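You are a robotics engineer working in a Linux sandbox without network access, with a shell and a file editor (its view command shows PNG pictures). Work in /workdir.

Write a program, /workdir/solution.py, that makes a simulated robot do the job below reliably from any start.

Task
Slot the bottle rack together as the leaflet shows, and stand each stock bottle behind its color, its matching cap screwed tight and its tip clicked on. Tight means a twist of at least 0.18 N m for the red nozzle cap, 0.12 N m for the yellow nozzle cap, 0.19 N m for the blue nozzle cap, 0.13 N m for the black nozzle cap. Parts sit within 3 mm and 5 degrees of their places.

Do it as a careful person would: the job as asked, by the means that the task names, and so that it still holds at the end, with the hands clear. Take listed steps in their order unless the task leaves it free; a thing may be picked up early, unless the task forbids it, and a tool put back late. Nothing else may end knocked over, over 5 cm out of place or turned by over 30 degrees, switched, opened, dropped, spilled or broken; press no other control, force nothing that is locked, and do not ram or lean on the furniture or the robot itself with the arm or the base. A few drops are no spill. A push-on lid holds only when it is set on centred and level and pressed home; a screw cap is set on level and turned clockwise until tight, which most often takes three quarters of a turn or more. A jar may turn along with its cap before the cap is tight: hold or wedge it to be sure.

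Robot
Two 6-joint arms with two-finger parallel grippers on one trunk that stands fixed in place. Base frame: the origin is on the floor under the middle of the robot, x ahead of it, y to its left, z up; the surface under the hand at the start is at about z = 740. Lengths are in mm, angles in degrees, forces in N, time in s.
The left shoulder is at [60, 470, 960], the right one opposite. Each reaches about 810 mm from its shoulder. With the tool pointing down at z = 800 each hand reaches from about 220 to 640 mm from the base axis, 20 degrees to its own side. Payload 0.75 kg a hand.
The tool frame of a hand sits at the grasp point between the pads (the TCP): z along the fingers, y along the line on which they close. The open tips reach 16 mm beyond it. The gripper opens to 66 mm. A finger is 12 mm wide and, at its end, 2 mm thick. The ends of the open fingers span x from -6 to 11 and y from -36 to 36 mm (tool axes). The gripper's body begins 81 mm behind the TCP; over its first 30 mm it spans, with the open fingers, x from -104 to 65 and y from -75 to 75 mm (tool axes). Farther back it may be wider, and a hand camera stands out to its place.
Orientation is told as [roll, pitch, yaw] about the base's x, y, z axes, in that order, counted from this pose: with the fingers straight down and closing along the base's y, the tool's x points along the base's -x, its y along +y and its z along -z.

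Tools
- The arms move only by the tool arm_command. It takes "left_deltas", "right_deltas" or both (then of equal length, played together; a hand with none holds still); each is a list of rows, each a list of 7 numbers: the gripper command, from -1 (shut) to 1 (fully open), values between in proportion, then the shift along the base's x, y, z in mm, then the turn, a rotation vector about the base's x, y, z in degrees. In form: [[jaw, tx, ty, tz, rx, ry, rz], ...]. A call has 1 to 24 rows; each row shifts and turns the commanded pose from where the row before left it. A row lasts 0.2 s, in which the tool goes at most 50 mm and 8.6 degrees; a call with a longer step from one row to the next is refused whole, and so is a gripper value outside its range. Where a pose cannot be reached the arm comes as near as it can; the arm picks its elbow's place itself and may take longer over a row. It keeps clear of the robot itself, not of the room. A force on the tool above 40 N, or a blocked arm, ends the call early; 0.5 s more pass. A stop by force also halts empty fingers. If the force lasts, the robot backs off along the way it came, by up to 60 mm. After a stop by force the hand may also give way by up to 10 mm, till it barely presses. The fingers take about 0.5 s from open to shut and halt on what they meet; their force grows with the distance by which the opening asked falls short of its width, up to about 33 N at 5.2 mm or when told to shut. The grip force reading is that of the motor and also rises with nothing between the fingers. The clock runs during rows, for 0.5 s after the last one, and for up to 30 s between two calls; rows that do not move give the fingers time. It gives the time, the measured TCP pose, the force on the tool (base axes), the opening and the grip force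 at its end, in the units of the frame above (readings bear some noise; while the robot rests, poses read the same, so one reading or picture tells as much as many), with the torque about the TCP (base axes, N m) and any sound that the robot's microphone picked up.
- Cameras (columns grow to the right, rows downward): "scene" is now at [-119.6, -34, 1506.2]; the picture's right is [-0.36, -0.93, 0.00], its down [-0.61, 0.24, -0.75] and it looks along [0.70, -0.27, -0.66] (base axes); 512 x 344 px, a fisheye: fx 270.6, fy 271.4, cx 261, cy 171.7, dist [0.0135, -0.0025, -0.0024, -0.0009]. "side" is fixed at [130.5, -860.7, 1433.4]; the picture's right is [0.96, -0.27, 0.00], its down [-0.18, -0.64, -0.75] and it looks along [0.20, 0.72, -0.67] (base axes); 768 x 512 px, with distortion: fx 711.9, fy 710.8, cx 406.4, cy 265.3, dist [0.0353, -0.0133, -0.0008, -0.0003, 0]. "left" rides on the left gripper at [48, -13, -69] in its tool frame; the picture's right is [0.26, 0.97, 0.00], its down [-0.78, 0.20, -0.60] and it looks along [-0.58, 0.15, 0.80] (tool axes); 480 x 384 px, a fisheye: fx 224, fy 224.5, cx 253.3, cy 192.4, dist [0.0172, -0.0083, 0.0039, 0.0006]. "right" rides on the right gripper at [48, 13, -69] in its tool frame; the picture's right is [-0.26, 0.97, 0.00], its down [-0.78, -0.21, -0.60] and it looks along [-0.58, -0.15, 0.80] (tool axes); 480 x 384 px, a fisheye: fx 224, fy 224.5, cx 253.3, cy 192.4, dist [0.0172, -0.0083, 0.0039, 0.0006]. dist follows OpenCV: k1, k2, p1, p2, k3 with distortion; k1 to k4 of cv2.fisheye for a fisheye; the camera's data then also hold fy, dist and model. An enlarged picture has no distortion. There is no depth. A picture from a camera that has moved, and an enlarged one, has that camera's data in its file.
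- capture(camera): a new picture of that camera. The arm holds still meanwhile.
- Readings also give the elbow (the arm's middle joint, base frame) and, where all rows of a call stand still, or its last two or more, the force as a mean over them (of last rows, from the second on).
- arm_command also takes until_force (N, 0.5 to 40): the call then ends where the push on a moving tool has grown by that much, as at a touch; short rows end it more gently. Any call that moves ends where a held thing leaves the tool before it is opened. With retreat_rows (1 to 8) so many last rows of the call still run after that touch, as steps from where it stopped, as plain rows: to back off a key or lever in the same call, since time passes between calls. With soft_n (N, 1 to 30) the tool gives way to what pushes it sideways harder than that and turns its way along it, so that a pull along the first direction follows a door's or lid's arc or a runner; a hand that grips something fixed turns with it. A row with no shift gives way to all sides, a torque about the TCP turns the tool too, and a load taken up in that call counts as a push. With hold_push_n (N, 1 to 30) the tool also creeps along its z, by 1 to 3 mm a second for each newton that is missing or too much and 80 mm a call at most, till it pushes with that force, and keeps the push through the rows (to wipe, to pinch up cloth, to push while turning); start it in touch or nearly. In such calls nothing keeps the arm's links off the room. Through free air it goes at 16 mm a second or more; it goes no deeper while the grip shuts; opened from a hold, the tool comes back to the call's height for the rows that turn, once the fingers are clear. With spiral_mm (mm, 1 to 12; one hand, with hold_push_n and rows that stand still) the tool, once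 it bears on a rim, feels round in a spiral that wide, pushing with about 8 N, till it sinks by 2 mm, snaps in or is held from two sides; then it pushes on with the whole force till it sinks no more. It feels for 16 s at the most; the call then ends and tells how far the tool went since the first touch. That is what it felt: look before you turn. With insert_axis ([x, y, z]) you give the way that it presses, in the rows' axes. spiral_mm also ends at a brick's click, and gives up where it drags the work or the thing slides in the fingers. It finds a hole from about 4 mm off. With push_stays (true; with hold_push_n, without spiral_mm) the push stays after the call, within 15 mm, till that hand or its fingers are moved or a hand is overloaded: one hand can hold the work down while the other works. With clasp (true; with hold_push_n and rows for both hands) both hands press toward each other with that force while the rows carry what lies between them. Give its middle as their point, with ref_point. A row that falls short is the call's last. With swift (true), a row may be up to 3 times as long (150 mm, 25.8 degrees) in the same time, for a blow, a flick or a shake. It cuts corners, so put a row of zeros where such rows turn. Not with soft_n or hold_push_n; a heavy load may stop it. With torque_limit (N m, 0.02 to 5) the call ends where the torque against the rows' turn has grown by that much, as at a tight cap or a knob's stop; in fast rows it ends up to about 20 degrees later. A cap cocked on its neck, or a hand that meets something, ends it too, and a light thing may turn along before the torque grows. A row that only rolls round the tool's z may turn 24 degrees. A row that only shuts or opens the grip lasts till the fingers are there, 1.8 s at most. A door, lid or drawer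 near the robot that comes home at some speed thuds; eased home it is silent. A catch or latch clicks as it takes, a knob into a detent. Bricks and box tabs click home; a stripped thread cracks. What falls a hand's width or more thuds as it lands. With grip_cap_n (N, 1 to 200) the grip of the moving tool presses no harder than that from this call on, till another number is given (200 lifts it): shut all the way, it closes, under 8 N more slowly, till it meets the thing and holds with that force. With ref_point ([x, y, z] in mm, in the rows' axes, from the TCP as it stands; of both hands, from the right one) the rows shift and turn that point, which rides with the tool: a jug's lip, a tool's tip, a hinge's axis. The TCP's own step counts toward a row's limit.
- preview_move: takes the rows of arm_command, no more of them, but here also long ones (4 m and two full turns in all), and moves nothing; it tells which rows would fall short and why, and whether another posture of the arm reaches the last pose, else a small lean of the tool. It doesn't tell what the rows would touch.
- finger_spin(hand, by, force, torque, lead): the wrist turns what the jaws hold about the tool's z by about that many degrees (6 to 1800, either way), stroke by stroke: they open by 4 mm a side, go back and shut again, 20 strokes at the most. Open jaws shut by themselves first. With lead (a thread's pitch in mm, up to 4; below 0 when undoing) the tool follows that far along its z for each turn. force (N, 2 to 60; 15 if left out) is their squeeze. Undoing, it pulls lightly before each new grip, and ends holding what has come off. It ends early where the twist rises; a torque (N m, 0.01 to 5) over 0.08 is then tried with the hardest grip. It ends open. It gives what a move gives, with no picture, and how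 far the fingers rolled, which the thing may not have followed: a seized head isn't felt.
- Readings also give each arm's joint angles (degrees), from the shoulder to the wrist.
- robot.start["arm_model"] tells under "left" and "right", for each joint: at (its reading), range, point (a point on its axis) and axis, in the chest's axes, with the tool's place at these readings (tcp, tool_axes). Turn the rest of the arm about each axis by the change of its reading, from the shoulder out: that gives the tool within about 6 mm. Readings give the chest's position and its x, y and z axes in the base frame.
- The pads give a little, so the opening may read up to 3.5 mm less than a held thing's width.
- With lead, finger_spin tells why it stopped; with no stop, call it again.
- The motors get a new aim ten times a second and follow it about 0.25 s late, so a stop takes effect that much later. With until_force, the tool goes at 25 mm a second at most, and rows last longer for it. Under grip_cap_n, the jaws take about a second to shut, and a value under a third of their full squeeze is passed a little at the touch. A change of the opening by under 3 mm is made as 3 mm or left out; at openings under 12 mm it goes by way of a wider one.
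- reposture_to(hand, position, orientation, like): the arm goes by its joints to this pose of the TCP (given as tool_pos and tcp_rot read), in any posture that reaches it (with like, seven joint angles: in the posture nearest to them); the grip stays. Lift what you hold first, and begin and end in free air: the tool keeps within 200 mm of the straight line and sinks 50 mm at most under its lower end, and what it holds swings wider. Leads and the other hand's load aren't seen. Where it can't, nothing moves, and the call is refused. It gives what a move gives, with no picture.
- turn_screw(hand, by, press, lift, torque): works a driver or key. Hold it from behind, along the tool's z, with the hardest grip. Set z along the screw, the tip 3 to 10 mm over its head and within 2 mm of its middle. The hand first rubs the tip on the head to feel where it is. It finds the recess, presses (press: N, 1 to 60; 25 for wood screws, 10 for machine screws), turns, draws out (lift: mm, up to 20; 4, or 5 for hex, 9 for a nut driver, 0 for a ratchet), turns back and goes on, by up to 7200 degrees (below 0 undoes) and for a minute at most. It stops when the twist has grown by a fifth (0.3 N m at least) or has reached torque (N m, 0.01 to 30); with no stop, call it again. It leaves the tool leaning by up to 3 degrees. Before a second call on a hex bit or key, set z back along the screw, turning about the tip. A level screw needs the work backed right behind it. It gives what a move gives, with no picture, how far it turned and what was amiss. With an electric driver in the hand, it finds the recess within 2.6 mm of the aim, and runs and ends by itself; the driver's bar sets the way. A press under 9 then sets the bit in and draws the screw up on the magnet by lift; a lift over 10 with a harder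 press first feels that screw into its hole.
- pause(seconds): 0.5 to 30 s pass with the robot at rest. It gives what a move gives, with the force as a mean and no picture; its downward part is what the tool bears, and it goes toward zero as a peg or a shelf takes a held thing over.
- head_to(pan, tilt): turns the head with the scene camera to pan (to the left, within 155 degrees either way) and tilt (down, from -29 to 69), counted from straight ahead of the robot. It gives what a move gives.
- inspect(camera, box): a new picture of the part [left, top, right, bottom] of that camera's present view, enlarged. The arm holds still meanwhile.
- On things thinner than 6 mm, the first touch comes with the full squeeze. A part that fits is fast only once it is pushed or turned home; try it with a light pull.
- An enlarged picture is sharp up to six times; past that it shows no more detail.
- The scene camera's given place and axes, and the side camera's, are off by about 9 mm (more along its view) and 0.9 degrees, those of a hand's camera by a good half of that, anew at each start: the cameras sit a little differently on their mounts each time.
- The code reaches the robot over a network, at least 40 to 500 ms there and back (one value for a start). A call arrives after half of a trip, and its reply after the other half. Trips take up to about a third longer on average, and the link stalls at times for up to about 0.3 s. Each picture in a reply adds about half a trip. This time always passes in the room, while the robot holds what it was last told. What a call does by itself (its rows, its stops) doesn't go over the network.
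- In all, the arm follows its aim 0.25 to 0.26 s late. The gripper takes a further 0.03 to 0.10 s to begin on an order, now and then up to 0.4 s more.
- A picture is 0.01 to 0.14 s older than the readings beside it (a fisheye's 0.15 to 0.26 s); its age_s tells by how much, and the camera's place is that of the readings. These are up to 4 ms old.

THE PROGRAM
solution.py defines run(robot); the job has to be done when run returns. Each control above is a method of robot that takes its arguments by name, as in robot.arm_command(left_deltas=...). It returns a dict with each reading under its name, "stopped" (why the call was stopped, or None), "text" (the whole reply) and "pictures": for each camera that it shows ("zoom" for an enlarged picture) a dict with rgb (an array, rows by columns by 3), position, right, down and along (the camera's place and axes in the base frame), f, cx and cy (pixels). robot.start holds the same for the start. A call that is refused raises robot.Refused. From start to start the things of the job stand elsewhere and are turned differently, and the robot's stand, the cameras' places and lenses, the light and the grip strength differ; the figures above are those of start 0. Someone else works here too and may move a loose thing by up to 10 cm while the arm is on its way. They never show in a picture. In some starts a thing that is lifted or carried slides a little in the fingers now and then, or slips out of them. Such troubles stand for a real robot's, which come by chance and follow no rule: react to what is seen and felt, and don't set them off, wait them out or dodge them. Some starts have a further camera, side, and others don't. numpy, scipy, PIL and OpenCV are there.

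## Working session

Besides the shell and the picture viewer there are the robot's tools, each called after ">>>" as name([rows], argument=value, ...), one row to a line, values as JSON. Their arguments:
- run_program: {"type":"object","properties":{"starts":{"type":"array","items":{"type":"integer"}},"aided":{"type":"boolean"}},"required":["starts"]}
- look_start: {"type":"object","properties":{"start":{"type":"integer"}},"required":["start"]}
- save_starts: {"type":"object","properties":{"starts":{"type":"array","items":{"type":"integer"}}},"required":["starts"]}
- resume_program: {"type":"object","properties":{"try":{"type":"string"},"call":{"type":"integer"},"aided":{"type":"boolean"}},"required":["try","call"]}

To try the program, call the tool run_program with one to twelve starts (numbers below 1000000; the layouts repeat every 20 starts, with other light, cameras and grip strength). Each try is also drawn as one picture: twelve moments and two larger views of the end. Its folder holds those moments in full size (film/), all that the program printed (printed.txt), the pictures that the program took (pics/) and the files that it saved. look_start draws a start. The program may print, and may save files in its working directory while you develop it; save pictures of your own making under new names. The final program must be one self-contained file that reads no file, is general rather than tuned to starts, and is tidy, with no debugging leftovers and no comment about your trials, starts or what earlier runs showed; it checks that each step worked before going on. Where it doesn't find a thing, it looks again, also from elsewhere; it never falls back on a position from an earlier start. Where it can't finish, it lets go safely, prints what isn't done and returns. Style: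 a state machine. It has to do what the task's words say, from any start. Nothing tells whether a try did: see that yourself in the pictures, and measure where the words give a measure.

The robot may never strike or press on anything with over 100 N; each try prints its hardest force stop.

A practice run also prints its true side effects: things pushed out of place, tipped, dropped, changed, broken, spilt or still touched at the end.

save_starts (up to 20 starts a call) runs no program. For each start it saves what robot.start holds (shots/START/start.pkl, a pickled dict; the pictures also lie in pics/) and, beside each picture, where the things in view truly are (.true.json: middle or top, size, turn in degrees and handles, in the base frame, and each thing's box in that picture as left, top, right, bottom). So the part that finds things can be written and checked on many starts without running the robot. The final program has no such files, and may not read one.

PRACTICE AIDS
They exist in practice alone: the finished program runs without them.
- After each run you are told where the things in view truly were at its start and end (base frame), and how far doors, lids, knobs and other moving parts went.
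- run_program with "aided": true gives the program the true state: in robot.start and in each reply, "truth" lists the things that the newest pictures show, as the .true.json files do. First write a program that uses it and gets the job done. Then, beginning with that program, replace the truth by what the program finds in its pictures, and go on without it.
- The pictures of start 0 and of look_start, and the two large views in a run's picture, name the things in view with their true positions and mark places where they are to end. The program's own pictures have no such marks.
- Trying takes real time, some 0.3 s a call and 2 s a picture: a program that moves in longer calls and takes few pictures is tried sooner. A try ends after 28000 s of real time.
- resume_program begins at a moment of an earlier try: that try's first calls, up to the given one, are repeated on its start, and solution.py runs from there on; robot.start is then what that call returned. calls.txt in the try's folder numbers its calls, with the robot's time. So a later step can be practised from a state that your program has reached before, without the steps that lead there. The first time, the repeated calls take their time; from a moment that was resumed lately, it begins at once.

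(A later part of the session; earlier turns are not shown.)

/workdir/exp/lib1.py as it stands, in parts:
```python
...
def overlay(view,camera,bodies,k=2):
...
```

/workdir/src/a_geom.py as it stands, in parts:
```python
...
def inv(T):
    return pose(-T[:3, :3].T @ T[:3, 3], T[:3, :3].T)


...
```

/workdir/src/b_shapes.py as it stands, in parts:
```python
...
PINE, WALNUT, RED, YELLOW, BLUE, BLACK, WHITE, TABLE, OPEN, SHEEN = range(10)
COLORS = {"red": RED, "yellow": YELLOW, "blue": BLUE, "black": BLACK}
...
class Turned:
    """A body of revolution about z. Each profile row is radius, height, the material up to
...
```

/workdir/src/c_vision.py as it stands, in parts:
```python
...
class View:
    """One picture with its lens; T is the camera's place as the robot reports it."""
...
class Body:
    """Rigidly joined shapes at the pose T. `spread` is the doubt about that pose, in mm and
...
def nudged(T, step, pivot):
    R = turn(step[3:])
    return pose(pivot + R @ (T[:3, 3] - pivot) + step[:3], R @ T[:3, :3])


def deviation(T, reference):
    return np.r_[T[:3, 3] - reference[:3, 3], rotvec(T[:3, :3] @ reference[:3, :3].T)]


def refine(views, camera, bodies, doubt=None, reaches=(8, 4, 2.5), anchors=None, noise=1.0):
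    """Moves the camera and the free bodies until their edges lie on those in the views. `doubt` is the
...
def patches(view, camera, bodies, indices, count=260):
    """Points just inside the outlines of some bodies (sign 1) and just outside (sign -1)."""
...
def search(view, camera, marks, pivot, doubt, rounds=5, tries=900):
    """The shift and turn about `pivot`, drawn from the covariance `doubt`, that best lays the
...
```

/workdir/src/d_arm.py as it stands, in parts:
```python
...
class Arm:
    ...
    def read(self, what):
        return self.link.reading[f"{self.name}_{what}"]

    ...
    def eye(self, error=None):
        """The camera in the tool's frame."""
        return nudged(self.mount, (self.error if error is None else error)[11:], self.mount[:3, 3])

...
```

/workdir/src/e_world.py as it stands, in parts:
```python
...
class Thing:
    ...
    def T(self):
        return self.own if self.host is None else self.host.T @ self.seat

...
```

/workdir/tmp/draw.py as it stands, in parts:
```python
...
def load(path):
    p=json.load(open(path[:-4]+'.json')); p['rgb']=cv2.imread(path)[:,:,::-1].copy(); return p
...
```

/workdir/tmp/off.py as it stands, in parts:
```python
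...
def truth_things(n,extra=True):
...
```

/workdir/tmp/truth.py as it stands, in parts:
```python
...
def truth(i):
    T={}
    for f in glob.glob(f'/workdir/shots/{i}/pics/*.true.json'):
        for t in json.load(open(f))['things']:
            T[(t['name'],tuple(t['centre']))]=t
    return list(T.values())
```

```bash
cd /workdir; cat exp/lib1.py exp/e8.py tmp/env.py tmp/off.py tmp/draw.py tmp/b1.py tmp/b2.py tmp/sheet.py tmp/truth.py tmp/m1.py
```

```text
import pickle,time
np.set_printoptions(precision=2,suppress=True,linewidth=200)
def truth_things(start):
    out=[]
    for t in start['truth']:
        n=t['name']; x,y,z=t['centre']; c=n.split()[0]
        if 'base' in n: out.append(Thing('base',None,BASE,pose((x,y,740),rot_z(t['yaw']))))
        elif 'rail' in n: out.append(Thing('rail',None,RAIL,pose((x,y,748),rot_z(t['yaw']))))
        elif 'divider' in n: out.append(Thing('divider',None,DIVIDER,pose((x,y,748),rot_z(t['yaw']+90))))
        elif 'bottle' in n: out.append(Thing('bottle',c,BOTTLE[c],pose((x,y,748))))
        elif 'cap' in n: out.append(Thing('cap',c,CAP[c],pose((x,y,748))))
        elif 'tip' in n and z>756: out.append(Thing('tip',c,TIP[c],pose((x,y,748))))
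    g=lambda n:[t for t in out if t.name==n]
    if g('red cap') and g('yellow cap'): out.append(Thing('cap','black',CAP['black'],pose((g('red cap')[0].T[:3,3]+g('yellow cap')[0].T[:3,3])/2)))
    return out
LOG=[]
def look(arm,target,things,shift=2.0,tag='',hs=(1.0,.3,1.0,.5,2.5,.5)):
    view=arm.picture(); exp=arm.camera(view); tool=arm.tool()
    bodies=[Body(target.parts(),upright(target.T,target.floor),np.ones(6))]; D=[CAMERA_SLACK*2,covariance(footing_spread(target,shift,shift/2))]
    if arm.held: bodies.append(Body(arm.held.shape,tool@arm.grip,np.ones(6),rides=True)); D.append(covariance(hs,tool[:3,:3],tool[:3,:3]@(arm.grip[:3,3]-(4,0,6))))
    bodies+=[Body(t.parts(),t.T) for t in things if t is not target and t is not arm.held and t.host is None and in_sight(view,exp,t.T,t.shape,400)]+[arm.fingers()]
    cam,cov=refine([view],exp,bodies,block_diag(*D),(10,6,4,2.5))
    LOG.append((tag,view.rgb,dict(view.__dict__,features=None,tones=None,_odds=None),cam,[(b.T,b.spread is not None) for b in bodies]))
    if len(LOG)%3==0: cv2.imwrite('o%02d_%s.png'%(len(LOG),tag),overlay(view,cam,bodies))
    old=target.T; target.own=exp@inv(cam)@bodies[0].T; s='%s %s ag %.2f n%d moved %s'%(tag,target.name,bodies[0].agreement,bodies[0].seen,deviation(target.T,old))
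    if arm.held: g=arm.eye()@inv(cam)@bodies[1].T; s+=' | held ag %.2f n%d d %s sd %s'%(bodies[1].agreement,bodies[1].seen,deviation(g,arm.grip),np.sqrt(np.diag(bodies[1].doubt))); arm.grip=g
    print(s); return bodies
def overlay(view,camera,bodies,k=2):
    im=cv2.resize(view.rgb[:,:,::-1],None,fx=k,fy=k,interpolation=cv2.INTER_CUBIC)
    for i,b in enumerate(bodies):
        if b.spread is None: continue
        e=visible_edges(view,camera,bodies,i)
        if not len(e['local']): continue
        uv=view.project(apply(inv(camera)@b.T,e['local']))
        sc,pl=edge_evidence(view,uv,e,3); ok=((sc>0.1)&(abs(pl)<1.5)).any(1)
        for (u,v),o in zip((uv+.5)*k-.5,ok): cv2.circle(im,(int(round(u)),int(round(v))),1,(0,255,0) if o else (255,0,255),-1)
    return im
def calibrate(sv,arm,things,c,views):
    az=heading(c-arm.chain.shoulder)
    for k,(yaw,lean,to) in enumerate(views):
        R=rot_z(az+to)@rot_y(-lean)@rot_z(yaw-to)@DOWN
        T=pose(vec(c[0],c[1],900)-R[:,0]*30-vec(*R[:2,2],0)*110,R)
        if not arm.comfortable(arm.solve(T)): print('skip',yaw); continue
        arm.move(T); v=arm.picture()
        if k==0: print('seat',sv.seat_camera(arm,v))
        print(len(sv.absorb(arm,v,things,380)),arm.error,np.sqrt(np.diag(sv.P))[sv.blocks[arm]][:6])
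def say(r): return ' / '.join(l for l in r['text'].split('\n') if not l.startswith(('left','right','chest','head','clock','stops so')))
def carry(L,d,grip,things,op=26):
    L.jaw=op/33-1; G=d.T@inv(grip); L.move(pose((*L.tool()[:2,3],max(900,L.tool()[2,3])),L.tool()[:3,:3]),pose((*G[:2,3],900),G[:3,:3]),shifted(G,UP*35)); look(L,d,things,shift=3,tag='pre')
    G=upright(d.T,d.T[2,3])@inv(grip); L.move(G,pace=15); L.settle(G,.8); L.set_opening(0); print('opening',L.read('opening'),L.read('grip_force'))
    L.held,L.grip=d,inv(L.tool())@d.T; L.grip=pose(L.grip[:3,3]*(1,0,1)+grip[:3,3]*(0,1,0),grip[:3,:3])
def slot_in(L,base,things,seat,h1,h2,h3,off,cross):
    def at(h,dx=0,dy=0,tilt=0,yaw=0): return base.T@seat@pose((cross,0,0),rot_z(yaw))@pose((dx-cross,dy,h),rot_x(tilt))@inv(L.grip)
    def state(): e=inv(base.T@seat)@L.tool()@L.grip; return np.r_[apply(e,(cross,0,0))-(cross,0,0),rotvec(e[:3,:3])]
    def show(tag): print('  ',tag,state(),L.read('force'),say(L.link.reading)); return state()[2]
    s=max((1,-1),key=lambda s:L.solve(at(h1,0,0,6*s))[2] if L.solve(at(h1,0,0,6*s)) is not None else 0); tilt=6*s
    # low corner is at -y for positive tilt
    L.move(shifted(L.tool(),UP*70),at(h1+35,off),at(h1+9,off,1.5*s,tilt)); look(L,base,things,tag='hover')
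    L.move(at(h1+3,off,1.5*s,tilt),pace=4); show('free')
    L.move(at(h1-3,off,1.5*s,tilt),pace=2.5,touching=True); z=show('touch')
    for dy in (0,-1.5,-3,-4.5,-6):
        L.move(at(z-3.5,off,dy*s,tilt),pace=1,touching=True); z2=show('sweep %g'%dy)
        if z2<h1-4: break
        z=z2
    else: return False
    L.move(at(z2-1,off,0,0),pace=4); look(L,base,things,tag='in1')
    L.move(at(h2+3,off),pace=5,touching=True); show('free')
    L.move(at(h2-3,off),pace=2.5,touching=True); z=z0=show('touch')
    for k in range(1,8):
        dx=off*(1-k*1.5/abs(off))
        L.move(at(z-3.5,dx),pace=1,touching=True); z2=show('slide %g'%dx)
        if z2<h2-4.5: break
        z=z2
    else: return False
    L.move(at(z2-1),pace=4); look(L,base,things,tag='in2')
    L.move(at(h3+3),pace=5,touching=True); show('free')
    L.move(at(h3-3.5),pace=2.5,touching=True); z=show('touch')
    for yaw in ((1.5,-1.5,0) if h3 else (0,)):
        L.move(*[at(z-3.5,yaw=yaw*k) for k in (0,.3,.6,.8,1)],touching=True); z=show('twist %g'%yaw)
    print('   drop since block',z0-z,'expected',h2)
    L.move(L.tool()); look(L,base,things,tag='home'); show('home')
    return True
def rack(link,L,R,things,sv):
    base=[t for t in things if t.kind=='base'][0]; divs=sorted([t for t in things if t.kind=='divider'],key=lambda t:t.T[0,3]); rail=[t for t in things if t.kind=='rail'][0]
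    L.repost(pose((330,200,950),tool_rotation(-30)))
    calibrate(sv,L,things,base.T[:3,3],[(0,0,0),(-110,0,0),(0,25,60),(0,25,-60)])
    calibrate(sv,L,things,np.mean([d.T[:3,3] for d in divs],0),[(70,0,0)])
    ymat=min(d.T[1,3] for d in divs); xm=rail.T[0,3]
    goal=pose((xm+10,ymat-150,740),rot_z(0 if abs(heading(base.T[:3,0]))<90 else 180))
    for sg in (1,-1):
        grip=inv(pose((28.5,HALF_SPAN,RACK_TOP-6),rot_z(90+sg*90)@DOWN))
        if L.route([shifted(base.T@inv(grip),UP*100),base.T@inv(grip),goal@inv(grip)]) and L.comfortable(L.solve(goal@inv(grip))): break
    carry(L,base,grip,things); L.move(shifted(L.tool(),UP*6),pace=5); L.move(shifted(goal@inv(L.grip),UP*6),pace=20); L.move(goal@inv(L.grip),pace=4); base.own=upright(L.tool()@L.grip,740)
    L.set_opening(24); L.held=None; L.move(shifted(L.tool(),UP*50),pace=15); look(L,base,things,shift=4,tag='moved')
    for k,d in enumerate(divs+[rail]):
        for sg in (-1,1):
            if k<5: grip=inv(pose((12+sg*-FINGER_MIDDLE*(1 if sg>0 else 1)-(2 if sg>0 else 0),0,DIVIDER_HEIGHT-3),rot_z(90+sg*90)@DOWN)); seat=pose((STATIONS[k],0,GROOVE_FLOOR),rot_z(90))
            else: grip=inv(pose((sg*(-FINGER_MIDDLE+18),0,RAIL_HEIGHT-6),rot_z(90+sg*90)@DOWN)); seat=pose((0,-HALF_SPAN,FLOOR_TOP))
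            if L.comfortable(L.solve(d.T@inv(grip))) and L.comfortable(L.solve(base.T@seat@inv(grip))): break
        else: print('no grip',k); continue
        print('PART',k,'camera at',sg,link.reading['clock'])
        carry(L,d,grip,things); L.move(shifted(L.tool(),UP*15),pace=5)
        ok=slot_in(L,base,things,seat,*((53,27.3,3,-3,HALF_SPAN) if k<5 else (50,22,0,3,0)))
        print('OK',ok)
        L.move(L.tool()); L.set_opening(20); L.held=None; d.mount(base,seat); L.move(shifted(L.tool(),UP*60),pace=15)
        if not ok: break
    L.move(shifted(L.tool(),UP*40)); L.picture()
def cap_test(link,R,things,sv):
    g=lambda n:[t for t in things if t.name==n][0]
    R.repost(pose((300,-300,950),tool_rotation(20)))
    calibrate(sv,R,things,g('red cap').T[:3,3]+(40,0,0),[(0,0,0),(-110,0,0),(0,25,60),(0,25,-60),(100,0,0)])
    for colour,mode in (('yellow',8),('black',20),('red','spin'),('blue','hold')):
        cap,b=g(colour+' cap'),g(colour+' bottle'); az=heading(b.T[:3,3]-R.chain.shoulder); print('CAP',colour,mode)
        cap.own=pose(cap.T[:3,3],rot_z(az+20)); grip=inv(pose((0,0,FINGER_END+2),DOWN))
        carry(R,cap,grip,things,op=48); hs=(1.5,.3,1,1,1,.01)
        at=lambda h: pose(b.T[:3,3]+UP*(BOTTLE_HEIGHT+h),rot_z(az+140))@inv(R.grip)
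        R.move(shifted(R.tool(),UP*130),at(30)); look(R,b,things,tag='hover',hs=hs); R.move(at(8),pace=5); look(R,b,things,tag='near',hs=hs)
        def state(): e=R.tool()@R.grip; return np.r_[e[:3,3]-b.T[:3,3]-UP*BOTTLE_HEIGHT,e[:2,2]*57.3,R.q[5],(R.aim-R.q)[4:]]
        def show(tag): print(' ',tag,state(),R.read('force'),R.read('ft_torque')[2],R.read('opening'),say(link.reading))
        R.settle(at(2),.5,R.grip[:3,3]); R.move(at(-8),pace=3,touching=True); show('on'); q0=R.q
        def side():
            if 'side' in link.robot.start['pictures']:
                v=View(link.robot.start['pictures']['side']); u,w=v.project(apply(inv(v.T),b.T[:3,3]+UP*80)); link.call('inspect',camera='side',box=[int(u-70),int(w-70),int(u+70),int(w+70)])
        side()
        if mode in (8,20):
            for stroke in range(2):
                for k in range(10):
                    q=q0.copy(); q[5]+=28*(k+1); a=R.bearing(q,mode); R.send([a,a]); show('turn')
                side(); q=q0.copy(); q[5]=R.q[5]; R.send([q+R.sag]); R.set_opening(44); 
                if stroke==0: R.send([q0+R.sag+R.way*FRICTION]); R.set_opening(0); show('regrip')
        elif mode=='spin':
            for k in range(2): link.call('finger_spin',hand='right',by=500,force=20,torque=0.3,lead=3); show('spin'); side()
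        else:
            for stroke in range(2):
                z=-R.chain.forward(R.q)[:3,2]*-1
                for k in range(2):
                    link.call('arm_command',right_deltas=[[-1,0,0,0,*(z*7).tolist()]]*20,hold_push_n=20,torque_limit=0.3); show('hold')
                side(); link.call('arm_command',right_deltas=[[.33,0,0,0,0,0,0]]); R.jaw=.33; show('open')
                if stroke==0: link.call('arm_command',right_deltas=[[.33,0,0,0,*(z*(q0[5]-R.q[5])/14).tolist()]]*14); link.call('arm_command',right_deltas=[[-1,0,0,0,0,0,0]]); show('regrip')
        R.jaw=.45; link.call('arm_command',right_deltas=[[.45,0,0,0,0,0,0]]); link.call('arm_command',right_deltas=[[.45,0,0,10,0,0,0]]*5); R.held=None; cap.mount(b,pose((0,0,BOTTLE_HEIGHT-10))); R.repost(shifted(R.tool(),UP*10)); R.picture()
def run(robot):
    link=Link(robot); L=Arm(link,'left'); R=Arm(link,'right'); things=truth_things(robot.start); y=[t for t in things if t.kind=='base'][0].T[1,3]
    sv=Survey([L,R],things); sv.P[34:,34:]/=16
    if y>100: R.repost(pose((270,-620,1060),tool_rotation(0))); rack(link,L,R,things,sv)
    else: L.repost(pose((270,620,1060),tool_rotation(0))); cap_test(link,R,things,sv)
import sys,pickle,glob,time,os; sys.path.insert(0,'/workdir/tmp')
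for f in sorted(glob.glob('/workdir/src/[a-y]_*.py')): exec(compile(open(f).read(),f,'exec'))
exec(open('/workdir/tmp/draw.py').read())
from sheet import sheet
from truth import truth
np.set_printoptions(precision=2,suppress=True,linewidth=200)
exec(open('/workdir/tmp/env.py').read())
class FakeRobot:
    def __init__(s,start): s.start=start
def start_of(run):
    n=int(run.split('start')[1]); s=pickle.load(open(f'/workdir/shots/{n%20}/start.pkl','rb')); return s
def set_view(arm,path):
    p=load(path); v=View(p,arm.cast); T=v.T@inv(arm.mount); q=arm.chain.solve(T)
    r=dict(arm.link.reading); r[arm.name+'_tool_pos']=T[:3,3]; r[arm.name+'_tcp_rot']=pose_angles(T); r[arm.name+'_joint angles']=np.insert(q,2,0); arm.link.reading=r
    return v
def truth_things(n,extra=True):
    out=[]
    for t in truth(n%20):
        nm=t['name']; x,y,z=t['centre']; c=nm.split()[0]
        if 'base' in nm: out.append(Thing('base',None,BASE,pose((x,y,740),rot_z(t['yaw']))))
        elif 'rail' in nm: out.append(Thing('rail',None,RAIL,pose((x,y,748),rot_z(t['yaw']))))
        elif 'divider' in nm: out.append(Thing('divider',None,DIVIDER,pose((x,y,748),rot_z(t['yaw']+90))))
        elif 'bottle' in nm: out.append(Thing('bottle',c,BOTTLE[c],pose((x,y,748))))
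        elif 'cap' in nm: out.append(Thing('cap',c,CAP[c],pose((x,y,748))))
        elif 'tip' in nm and z>756: out.append(Thing('tip',c,TIP[c],pose((x,y,748))))
    g=lambda n:[t for t in out if t.name==n][0]
    out.append(Thing('cap','black',CAP['black'],pose((g('red cap').T[:3,3]+g('yellow cap').T[:3,3])/2)))
    return out
def overlay(view,camera,bodies,k=2,crop=None,col=None):
    im=cv2.resize(view.rgb[:,:,::-1],None,fx=k,fy=k,interpolation=cv2.INTER_CUBIC)
    for i,b in enumerate(bodies):
        if b.spread is None: continue
        e=visible_edges(view,camera,bodies,i)
        if not len(e['local']): continue
        uv=view.project(apply(inv(camera)@b.T,e['local']))
        sc,pl=edge_evidence(view,uv,e,3); ok=((sc>0.1)&(abs(pl)<1.5)).any(1)
        for (u,v),o in zip((uv+.5)*k-.5,ok): cv2.circle(im,(int(round(u)),int(round(v))),1,(0,255,0) if o else (255,0,255),-1)
    return im
def ortho(view,camera,T,origin,ex,ey,xr,yr,k=6,tick=10):
    xs=np.arange(xr[0],xr[1],1/k); ys=np.arange(yr[1],yr[0],-1/k)
    P=np.array(origin,float)+xs[None,:,None]*np.array(ex,float)+ys[:,None,None]*np.array(ey,float)
    uv=view.project(apply(inv(camera)@T,P)).astype(np.float32)
    im=cv2.remap(view.rgb[:,:,::-1].copy(),uv[...,0],uv[...,1],cv2.INTER_CUBIC)
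    for x in np.arange(math.ceil(xr[0]/tick)*tick,xr[1],tick):
        for y in np.arange(math.ceil(yr[0]/tick)*tick,yr[1],tick):
            u,v=int((x-xr[0])*k),int((yr[1]-y)*k); cv2.circle(im,(u,v),1,(0,255,0),-1)
        cv2.putText(im,'%g'%x,(u-8,10),0,0.35,(0,255,0),1)
    for y in np.arange(math.ceil(yr[0]/tick)*tick,yr[1],tick): cv2.putText(im,'%g'%y,(0,int((yr[1]-y)*k)+3),0,0.35,(0,255,0),1)
    return im
import json
def load(path):
    p=json.load(open(path[:-4]+'.json')); p['rgb']=cv2.imread(path)[:,:,::-1].copy(); return p
def fitdims(make,params,steps,cases,rounds=3):
    """cases: list of (view,camera,T list). make(params)->list of shapes"""
    def total(par,keep=False):
        S=make(**par); tot=0;n=0
        for c in cases:
            v,cam,Ts,occ=c
            bs=[Body(S,T,[.01]*6 if len(Ts)==1 else [1,1,.01,.01,.01,1]) for T in Ts]+occ
            cam,_=refine([v],cam,bs,np.diag([10,10,10,3,3,3.])**2,reaches=(3,))
            if keep: c[1]=cam; c[2]=[b.T for b in bs[:len(Ts)]]
            for i in range(len(Ts)):
                e=visible_edges(v,cam,bs,i,spacing=3,most=3000)
                if not len(e['local']): continue
                sc,pl=edge_evidence(v,v.project(apply(inv(cam)@bs[i].T,e['local'])),e,4)
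                tot+=(sc*np.exp(-.5*(pl/1.0)**2)).max(1).sum()-0.12*len(sc); n+=len(sc)
        return tot
    best=total(params,True)
    for r in range(rounds):
        for k,st in steps.items():
            for sg in (1,-1):
                moved=False
                while True:
                    p=dict(params); p[k]+=sg*st/2**r; t=total(p)
                    if t>best: params=p; best=t; total(p,True); moved=True
                    else: break
                if moved: break
        print(round(best,1),{k:round(v,2) for k,v in params.items()},flush=True)
    return params
exec(open('/workdir/tmp/off.py').read())
ims=[]
for run in ('014_start13',):
    link=Link(FakeRobot(start_of(run))); R=Arm(link,'right'); things=truth_things(13)
    use=[t for t in things if t.kind in('cap','tip','base')]
    sv=Survey([R],use); sv.P[17:,17:]/=400
    paths=sorted(glob.glob(f'runs/{run}/pics/*_right.png'))[1:7]
    for k,p in enumerate(paths):
        v=set_view(R,p)
        if k==0: sv.seat_camera(R,v)
        print([t.name for t in sv.absorb(R,v,things,450)],R.error)
    for p in paths[:4]:
        v=set_view(R,p); bs=[Body(t.shape,t.T,np.ones(6)) for t in things]+[R.fingers()]
        ims.append(overlay(v,R.camera(v),bs))
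sheet(ims,'tmp/s1.png',2)
exec(open('/workdir/tmp/off.py').read())
ims=[]
for run,n in (('014_start13',13),('014_start0',0)):
    things=truth_things(n); b=[t for t in things if t.name=='yellow bottle'][0]
    for p in sorted(glob.glob(f'runs/{run}/pics/*zoom*.png'))[:2]:
        v=View(load(p)); d=unit((b.T[:3,3]-v.T[:3,3])*(1,1,0)); ex=np.cross(d,UP)
        ims.append(cv2.resize(v.rgb[:,:,::-1],(768,768),interpolation=cv2.INTER_CUBIC))
sheet(ims,'tmp/s1.png',2)
import sys,cv2,numpy as np
def sheet(paths,out,cols,scale=1.0,labels=None):
    ims=[cv2.imread(p) if isinstance(p,str) else p for p in paths]
    h=max(i.shape[0] for i in ims if i is not None);w=max(i.shape[1] for i in ims if i is not None)
    rows=(len(ims)+cols-1)//cols
    S=np.zeros((rows*h,cols*w,3),np.uint8)
    for k,i in enumerate(ims):
        if i is None: continue
        r,c=divmod(k,cols);S[r*h:r*h+i.shape[0],c*w:c*w+i.shape[1]]=i
        cv2.putText(S,str(labels[k]) if labels else str(k),(c*w+5,r*h+20),0,0.6,(0,255,0),2)
    if scale!=1: S=cv2.resize(S,None,fx=scale,fy=scale,interpolation=cv2.INTER_AREA if scale<1 else cv2.INTER_CUBIC)
    cv2.imwrite(out,S)
if __name__=='__main__':
    sheet(sys.argv[4:],sys.argv[1],int(sys.argv[2]),float(sys.argv[3]),[p.split('/')[-1][:14] for p in sys.argv[4:]])
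import json,glob,numpy as np
def truth(i):
    T={}
    for f in glob.glob(f'/workdir/shots/{i}/pics/*.true.json'):
        for t in json.load(open(f))['things']:
            T[(t['name'],tuple(t['centre']))]=t
    return list(T.values())
exec(open('/workdir/tmp/env.py').read())
ims=[]
for i in range(20):
    s=pickle.load(open(f'shots/{i}/start.pkl','rb')); v=View(s['pictures']['scene'])
    xs=np.arange(900,100,-3.); ys=np.arange(750,-650,-3.)
    P=np.dstack([xs[:,None]+0*ys,ys[None]+0*xs[:,None],np.full((len(xs),len(ys)),742.)])
    uv=v.project(apply(inv(v.T),P)).astype(np.float32)
    im=cv2.remap(v.rgb[:,:,::-1].copy(),uv[...,0],uv[...,1],cv2.INTER_CUBIC)
    px=lambda x,y:(int((750-y)/3),int((900-x)/3))
    for y in (470,-470): cv2.circle(im,px(60,y),195,(0,255,0),1)
    for t in truth(i): cv2.circle(im,px(*t['centre'][:2]),2,(255,0,255),-1)
    ims.append(im)
sheet(ims,'tmp/s1.png',4)
```

View /workdir/start0/pics/000_scene.png

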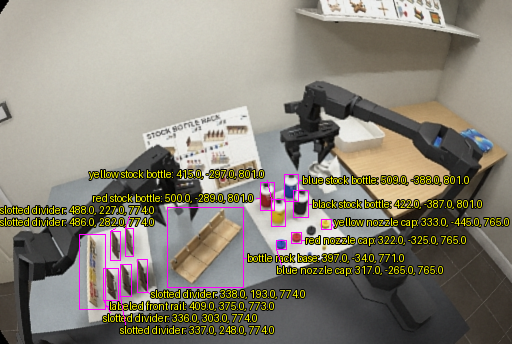

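View /workdir/tmp/s1.png

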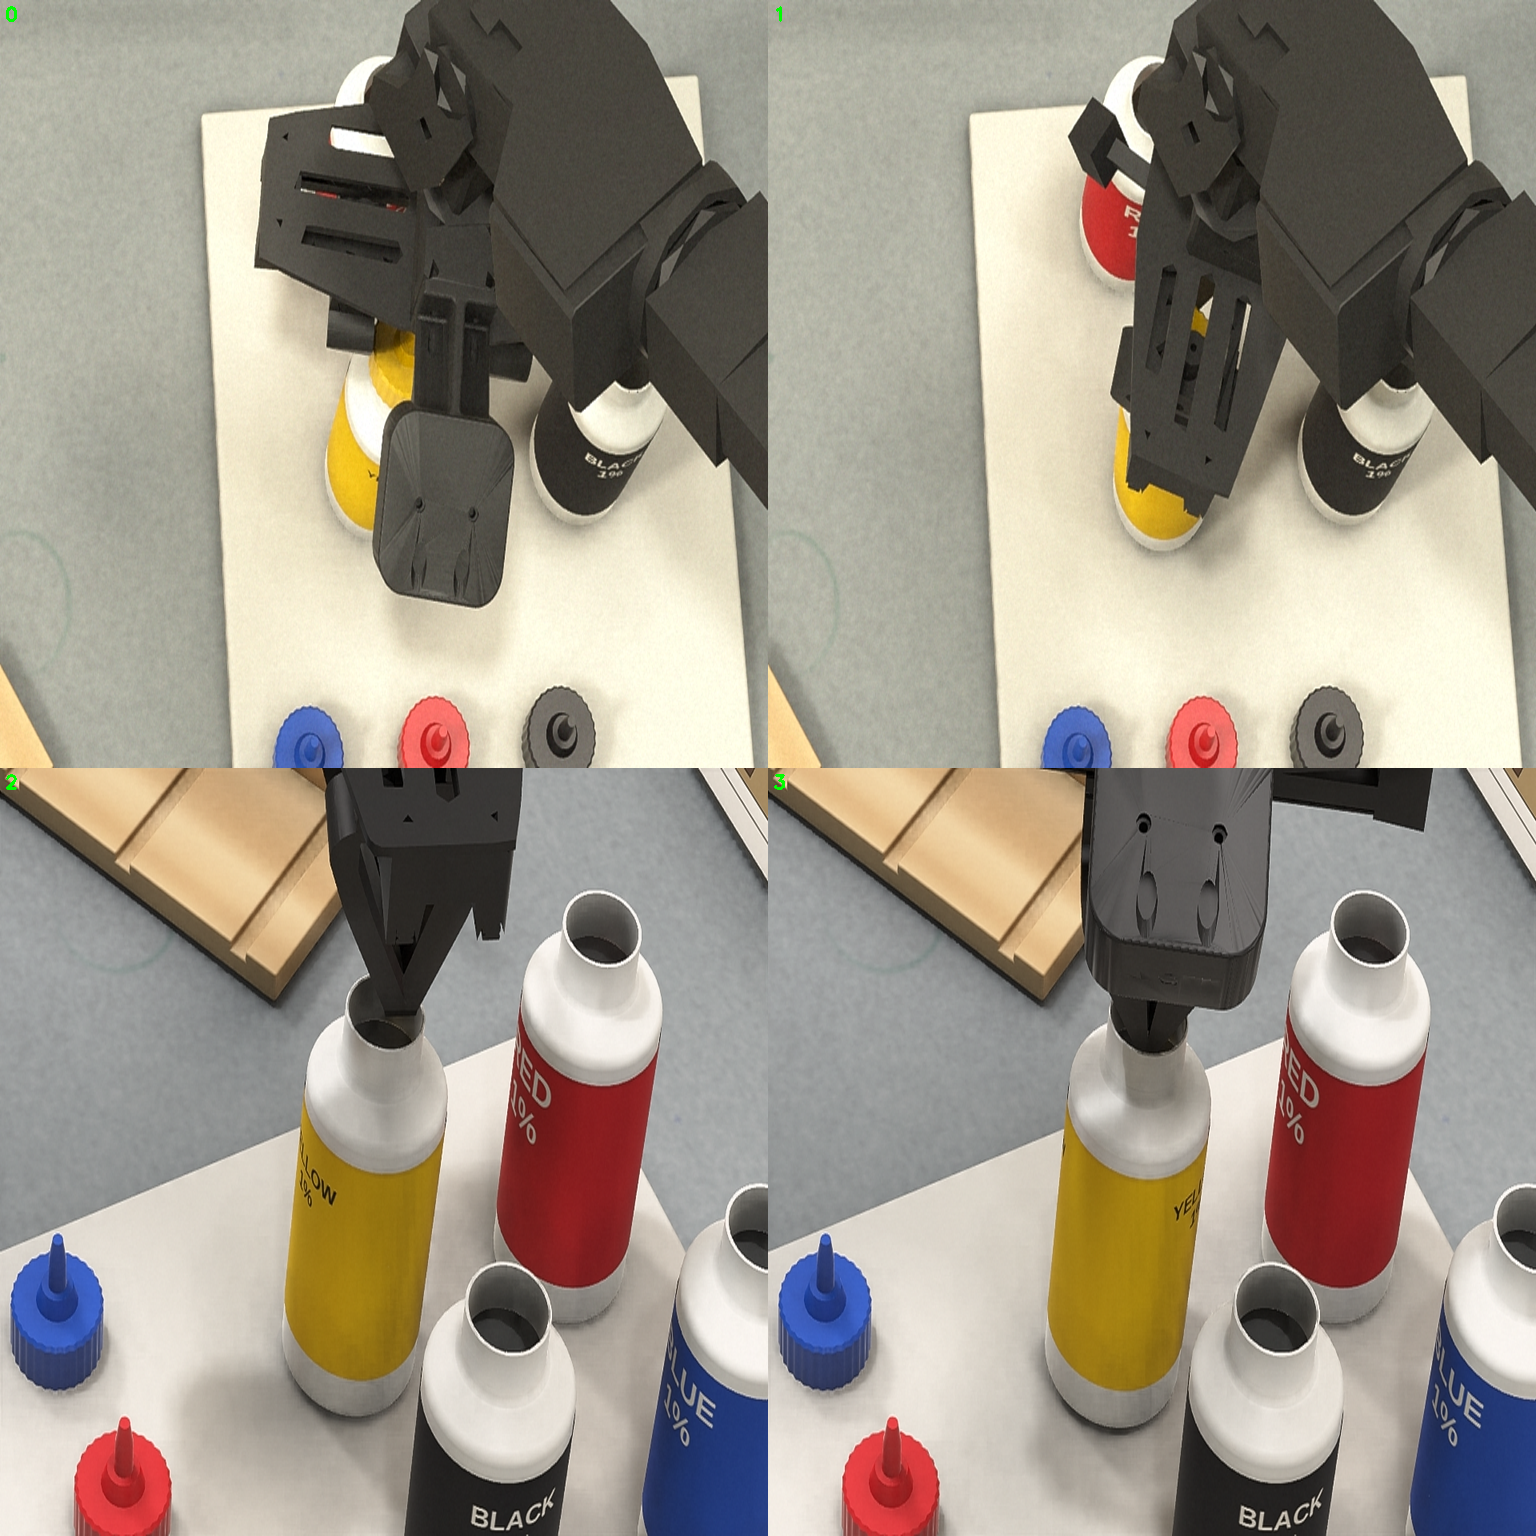

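```bash
cd /workdir; python3 -c "
exec(open('tmp/env.py').read())
for t in sorted(truth(0),key=lambda t:t['name']): print({k:v for k,v in t.items() if k not in ('box',)})
"; ls runs/014_start0/pics | head -60; ls runs/002_start6/pics runs/003_start6/pics; cat runs/014_start0/pics/031_zoom.json
```

```text
{'name': 'black stock bottle', 'centre': [422.0, -387.0, 801.0], 'size': [47.0, 47.0, 106.0], 'yaw': 175.0, 'tilt': 0, 'foot_top_z': [748.0, 854.0]}
{'name': 'blue nozzle cap', 'centre': [317.0, -265.0, 765.0], 'size': [33.0, 33.0, 34.0], 'yaw': -85.0, 'tilt': 0, 'foot_top_z': [748.0, 782.0]}
{'name': 'blue stock bottle', 'centre': [509.0, -388.0, 801.0], 'size': [47.0, 47.0, 106.0], 'yaw': -85.0, 'tilt': 0, 'foot_top_z': [748.0, 854.0]}
{'name': 'bottle rack base', 'centre': [397.0, -34.0, 771.0], 'size': [264.0, 96.0, 62.0], 'yaw': -54.0, 'tilt': 0, 'foot_top_z': [740.0, 802.0]}
{'name': 'labeled front rail', 'centre': [409.0, 375.0, 773.0], 'size': [264.0, 6.0, 50.0], 'yaw': 1.0, 'tilt': 0, 'foot_top_z': [748.0, 798.0]}
{'name': 'red nozzle cap', 'centre': [322.0, -325.0, 765.0], 'size': [33.0, 33.0, 34.0], 'yaw': -85.0, 'tilt': 0, 'foot_top_z': [748.0, 782.0]}
{'name': 'red nozzle tip', 'centre': [254.0, -452.0, 757.0], 'size': [13.0, 13.0, 19.0], 'yaw': -85.0, 'tilt': 0, 'foot_top_z': [748.0, 767.0]}
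{'name': 'red stock bottle', 'centre': [500.0, -289.0, 801.0], 'size': [47.0, 47.0, 106.0], 'yaw': -85.0, 'tilt': 0, 'foot_top_z': [748.0, 854.0]}
{'name': 'slotted divider', 'centre': [336.0, 303.0, 774.0], 'size': [6.0, 88.0, 53.0], 'yaw': -89.0, 'tilt': 0, 'foot_top_z': [748.0, 801.0]}
{'name': 'slotted divider', 'centre': [337.0, 248.0, 774.0], 'size': [6.0, 88.0, 53.0], 'yaw': -89.0, 'tilt': 0, 'foot_top_z': [748.0, 801.0]}
{'name': 'slotted divider', 'centre': [338.0, 193.0, 774.0], 'size': [6.0, 88.0, 53.0], 'yaw': -89.0, 'tilt': 0, 'foot_top_z': [748.0, 801.0]}
{'name': 'slotted divider', 'centre': [486.0, 282.0, 774.0], 'size': [6.0, 88.0, 53.0], 'yaw': -89.0, 'tilt': 0, 'foot_top_z': [748.0, 801.0]}
{'name': 'slotted divider', 'centre': [488.0, 227.0, 774.0], 'size': [6.0, 88.0, 53.0], 'yaw': -89.0, 'tilt': 0, 'foot_top_z': [748.0, 801.0]}
{'name': 'yellow nozzle cap', 'centre': [333.0, -445.0, 765.0], 'size': [33.0, 33.0, 34.0], 'yaw': -85.0, 'tilt': 0, 'foot_top_z': [748.0, 782.0]}
{'name': 'yellow nozzle tip', 'centre': [248.0, -392.0, 757.0], 'size': [13.0, 13.0, 19.0], 'yaw': -85.0, 'tilt': 0, 'foot_top_z': [748.0, 767.0]}
{'name': 'yellow stock bottle', 'centre': [415.0, -297.0, 801.0], 'size': [47.0, 47.0, 106.0], 'yaw': -85.0, 'tilt': 0, 'foot_top_z': [748.0, 854.0]}
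000_left.json
000_left.png
000_right.json
000_right.png
000_scene.json
000_scene.png
000_side.json
000_side.png
005_right.json
005_right.png
008_right.json
008_right.png
011_right.json
011_right.png
013_right.json
013_right.png
016_right.json
016_right.png
019_right.json
019_right.png
024_right.json
024_right.png
026_right.json
026_right.png
031_zoom.json
031_zoom.png
045_zoom.json
045_zoom.png
064_zoom.json
064_zoom.png
072_right.json
072_right.png
runs/002_start6/pics:
000_left.json
000_left.png
000_right.json
000_right.png
000_scene.json
000_scene.png
000_side.json
000_side.png
001_zoom.json
001_zoom.png

runs/003_start6/pics:
000_left.json
000_left.png
000_right.json
000_right.png
000_scene.json
000_scene.png
000_side.json
000_side.png
001_zoom.json
001_zoom.png
002_zoom.json
002_zoom.png
003_zoom.json
003_zoom.png
004_zoom.json
004_zoom.png
005_zoom.json
005_zoom.png
006_zoom.json
006_zoom.png
007_zoom.json
007_zoom.png
008_zoom.json
008_zoom.png
009_zoom.json
009_zoom.png
{"position": [130.5, -860.7, 1433.4], "right": [0.9633, -0.2685, 0.0], "down": [-0.1788, -0.6418, -0.7458], "along": [0.2002, 0.7184, -0.6662], "f": 2601.2, "cx": 13.3, "cy": 143.6, "age_s": 0.103}
```

```bash
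cd /workdir; cat > tmp/b3.py <<'E'
exec(open('/workdir/tmp/off.py').read())
def make(c,r=23.5,lo=14,hi=79,s0=83,r1=21.5,s1=87.5,s2=92,neck=13.2,h=106,wall=.8,deep=16):
    return Turned([(0,0,WHITE,0),(r-2,0,WHITE,0),(r,2,WHITE,0),(r,lo,c,1),(r,hi,WHITE,1),(r,s0,WHITE,0),(r1,s1,WHITE,0),(neck,s2,WHITE,0),(neck,h,WHITE,0),(neck-wall,h,WHITE,1),(neck-wall,h-deep,BLACK,1),(0,h-deep,BLACK,0)])
ims=[]
v=View(load('runs/014_start0/pics/031_zoom.png')); things=truth_things(0)
use=[t for t in things if t.name in('red bottle','black bottle','blue bottle','blue cap','red cap','base')]
for t in things:
    if t.kind=='bottle': t.shape=make(COLORS[t.colour])
bs=[Body(t.shape,t.T,[.4,.4,.01,.01,.01,.3]) for t in use]
S=np.diag([9,9,9,.9,.9,.9])**2
step,a=search(v,v.T,patches(v,v.T,bs,range(len(bs))),v.T[:3,3],S,rounds=8)
cam=inv(nudged(np.eye(4),step,v.T[:3,3]))@v.T
cam,_=refine([v],cam,bs,S,(12,8,5,3),[v.T]+[b.T for b in bs])
print(a,[(b.agreement,b.seen) for b in bs],deviation(cam,v.T))
im=overlay(v,cam,bs,k=3); cv2.imwrite('tmp/s1.png',im); print(im.shape)
E
python3 tmp/b3.py
```

```text
0.6379396436929531 [(np.float64(0.48329621380846327), 449), (np.float64(0.8128654970760234), 171), (np.float64(0.75), 88), (np.float64(0.6493506493506493), 154), (np.float64(0.8414634146341463), 82), (np.float64(0.9243697478991597), 119)] [-0.4  -5.28 -6.38 -0.23 -0.05 -0.24]
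(1536, 2304, 3)
```

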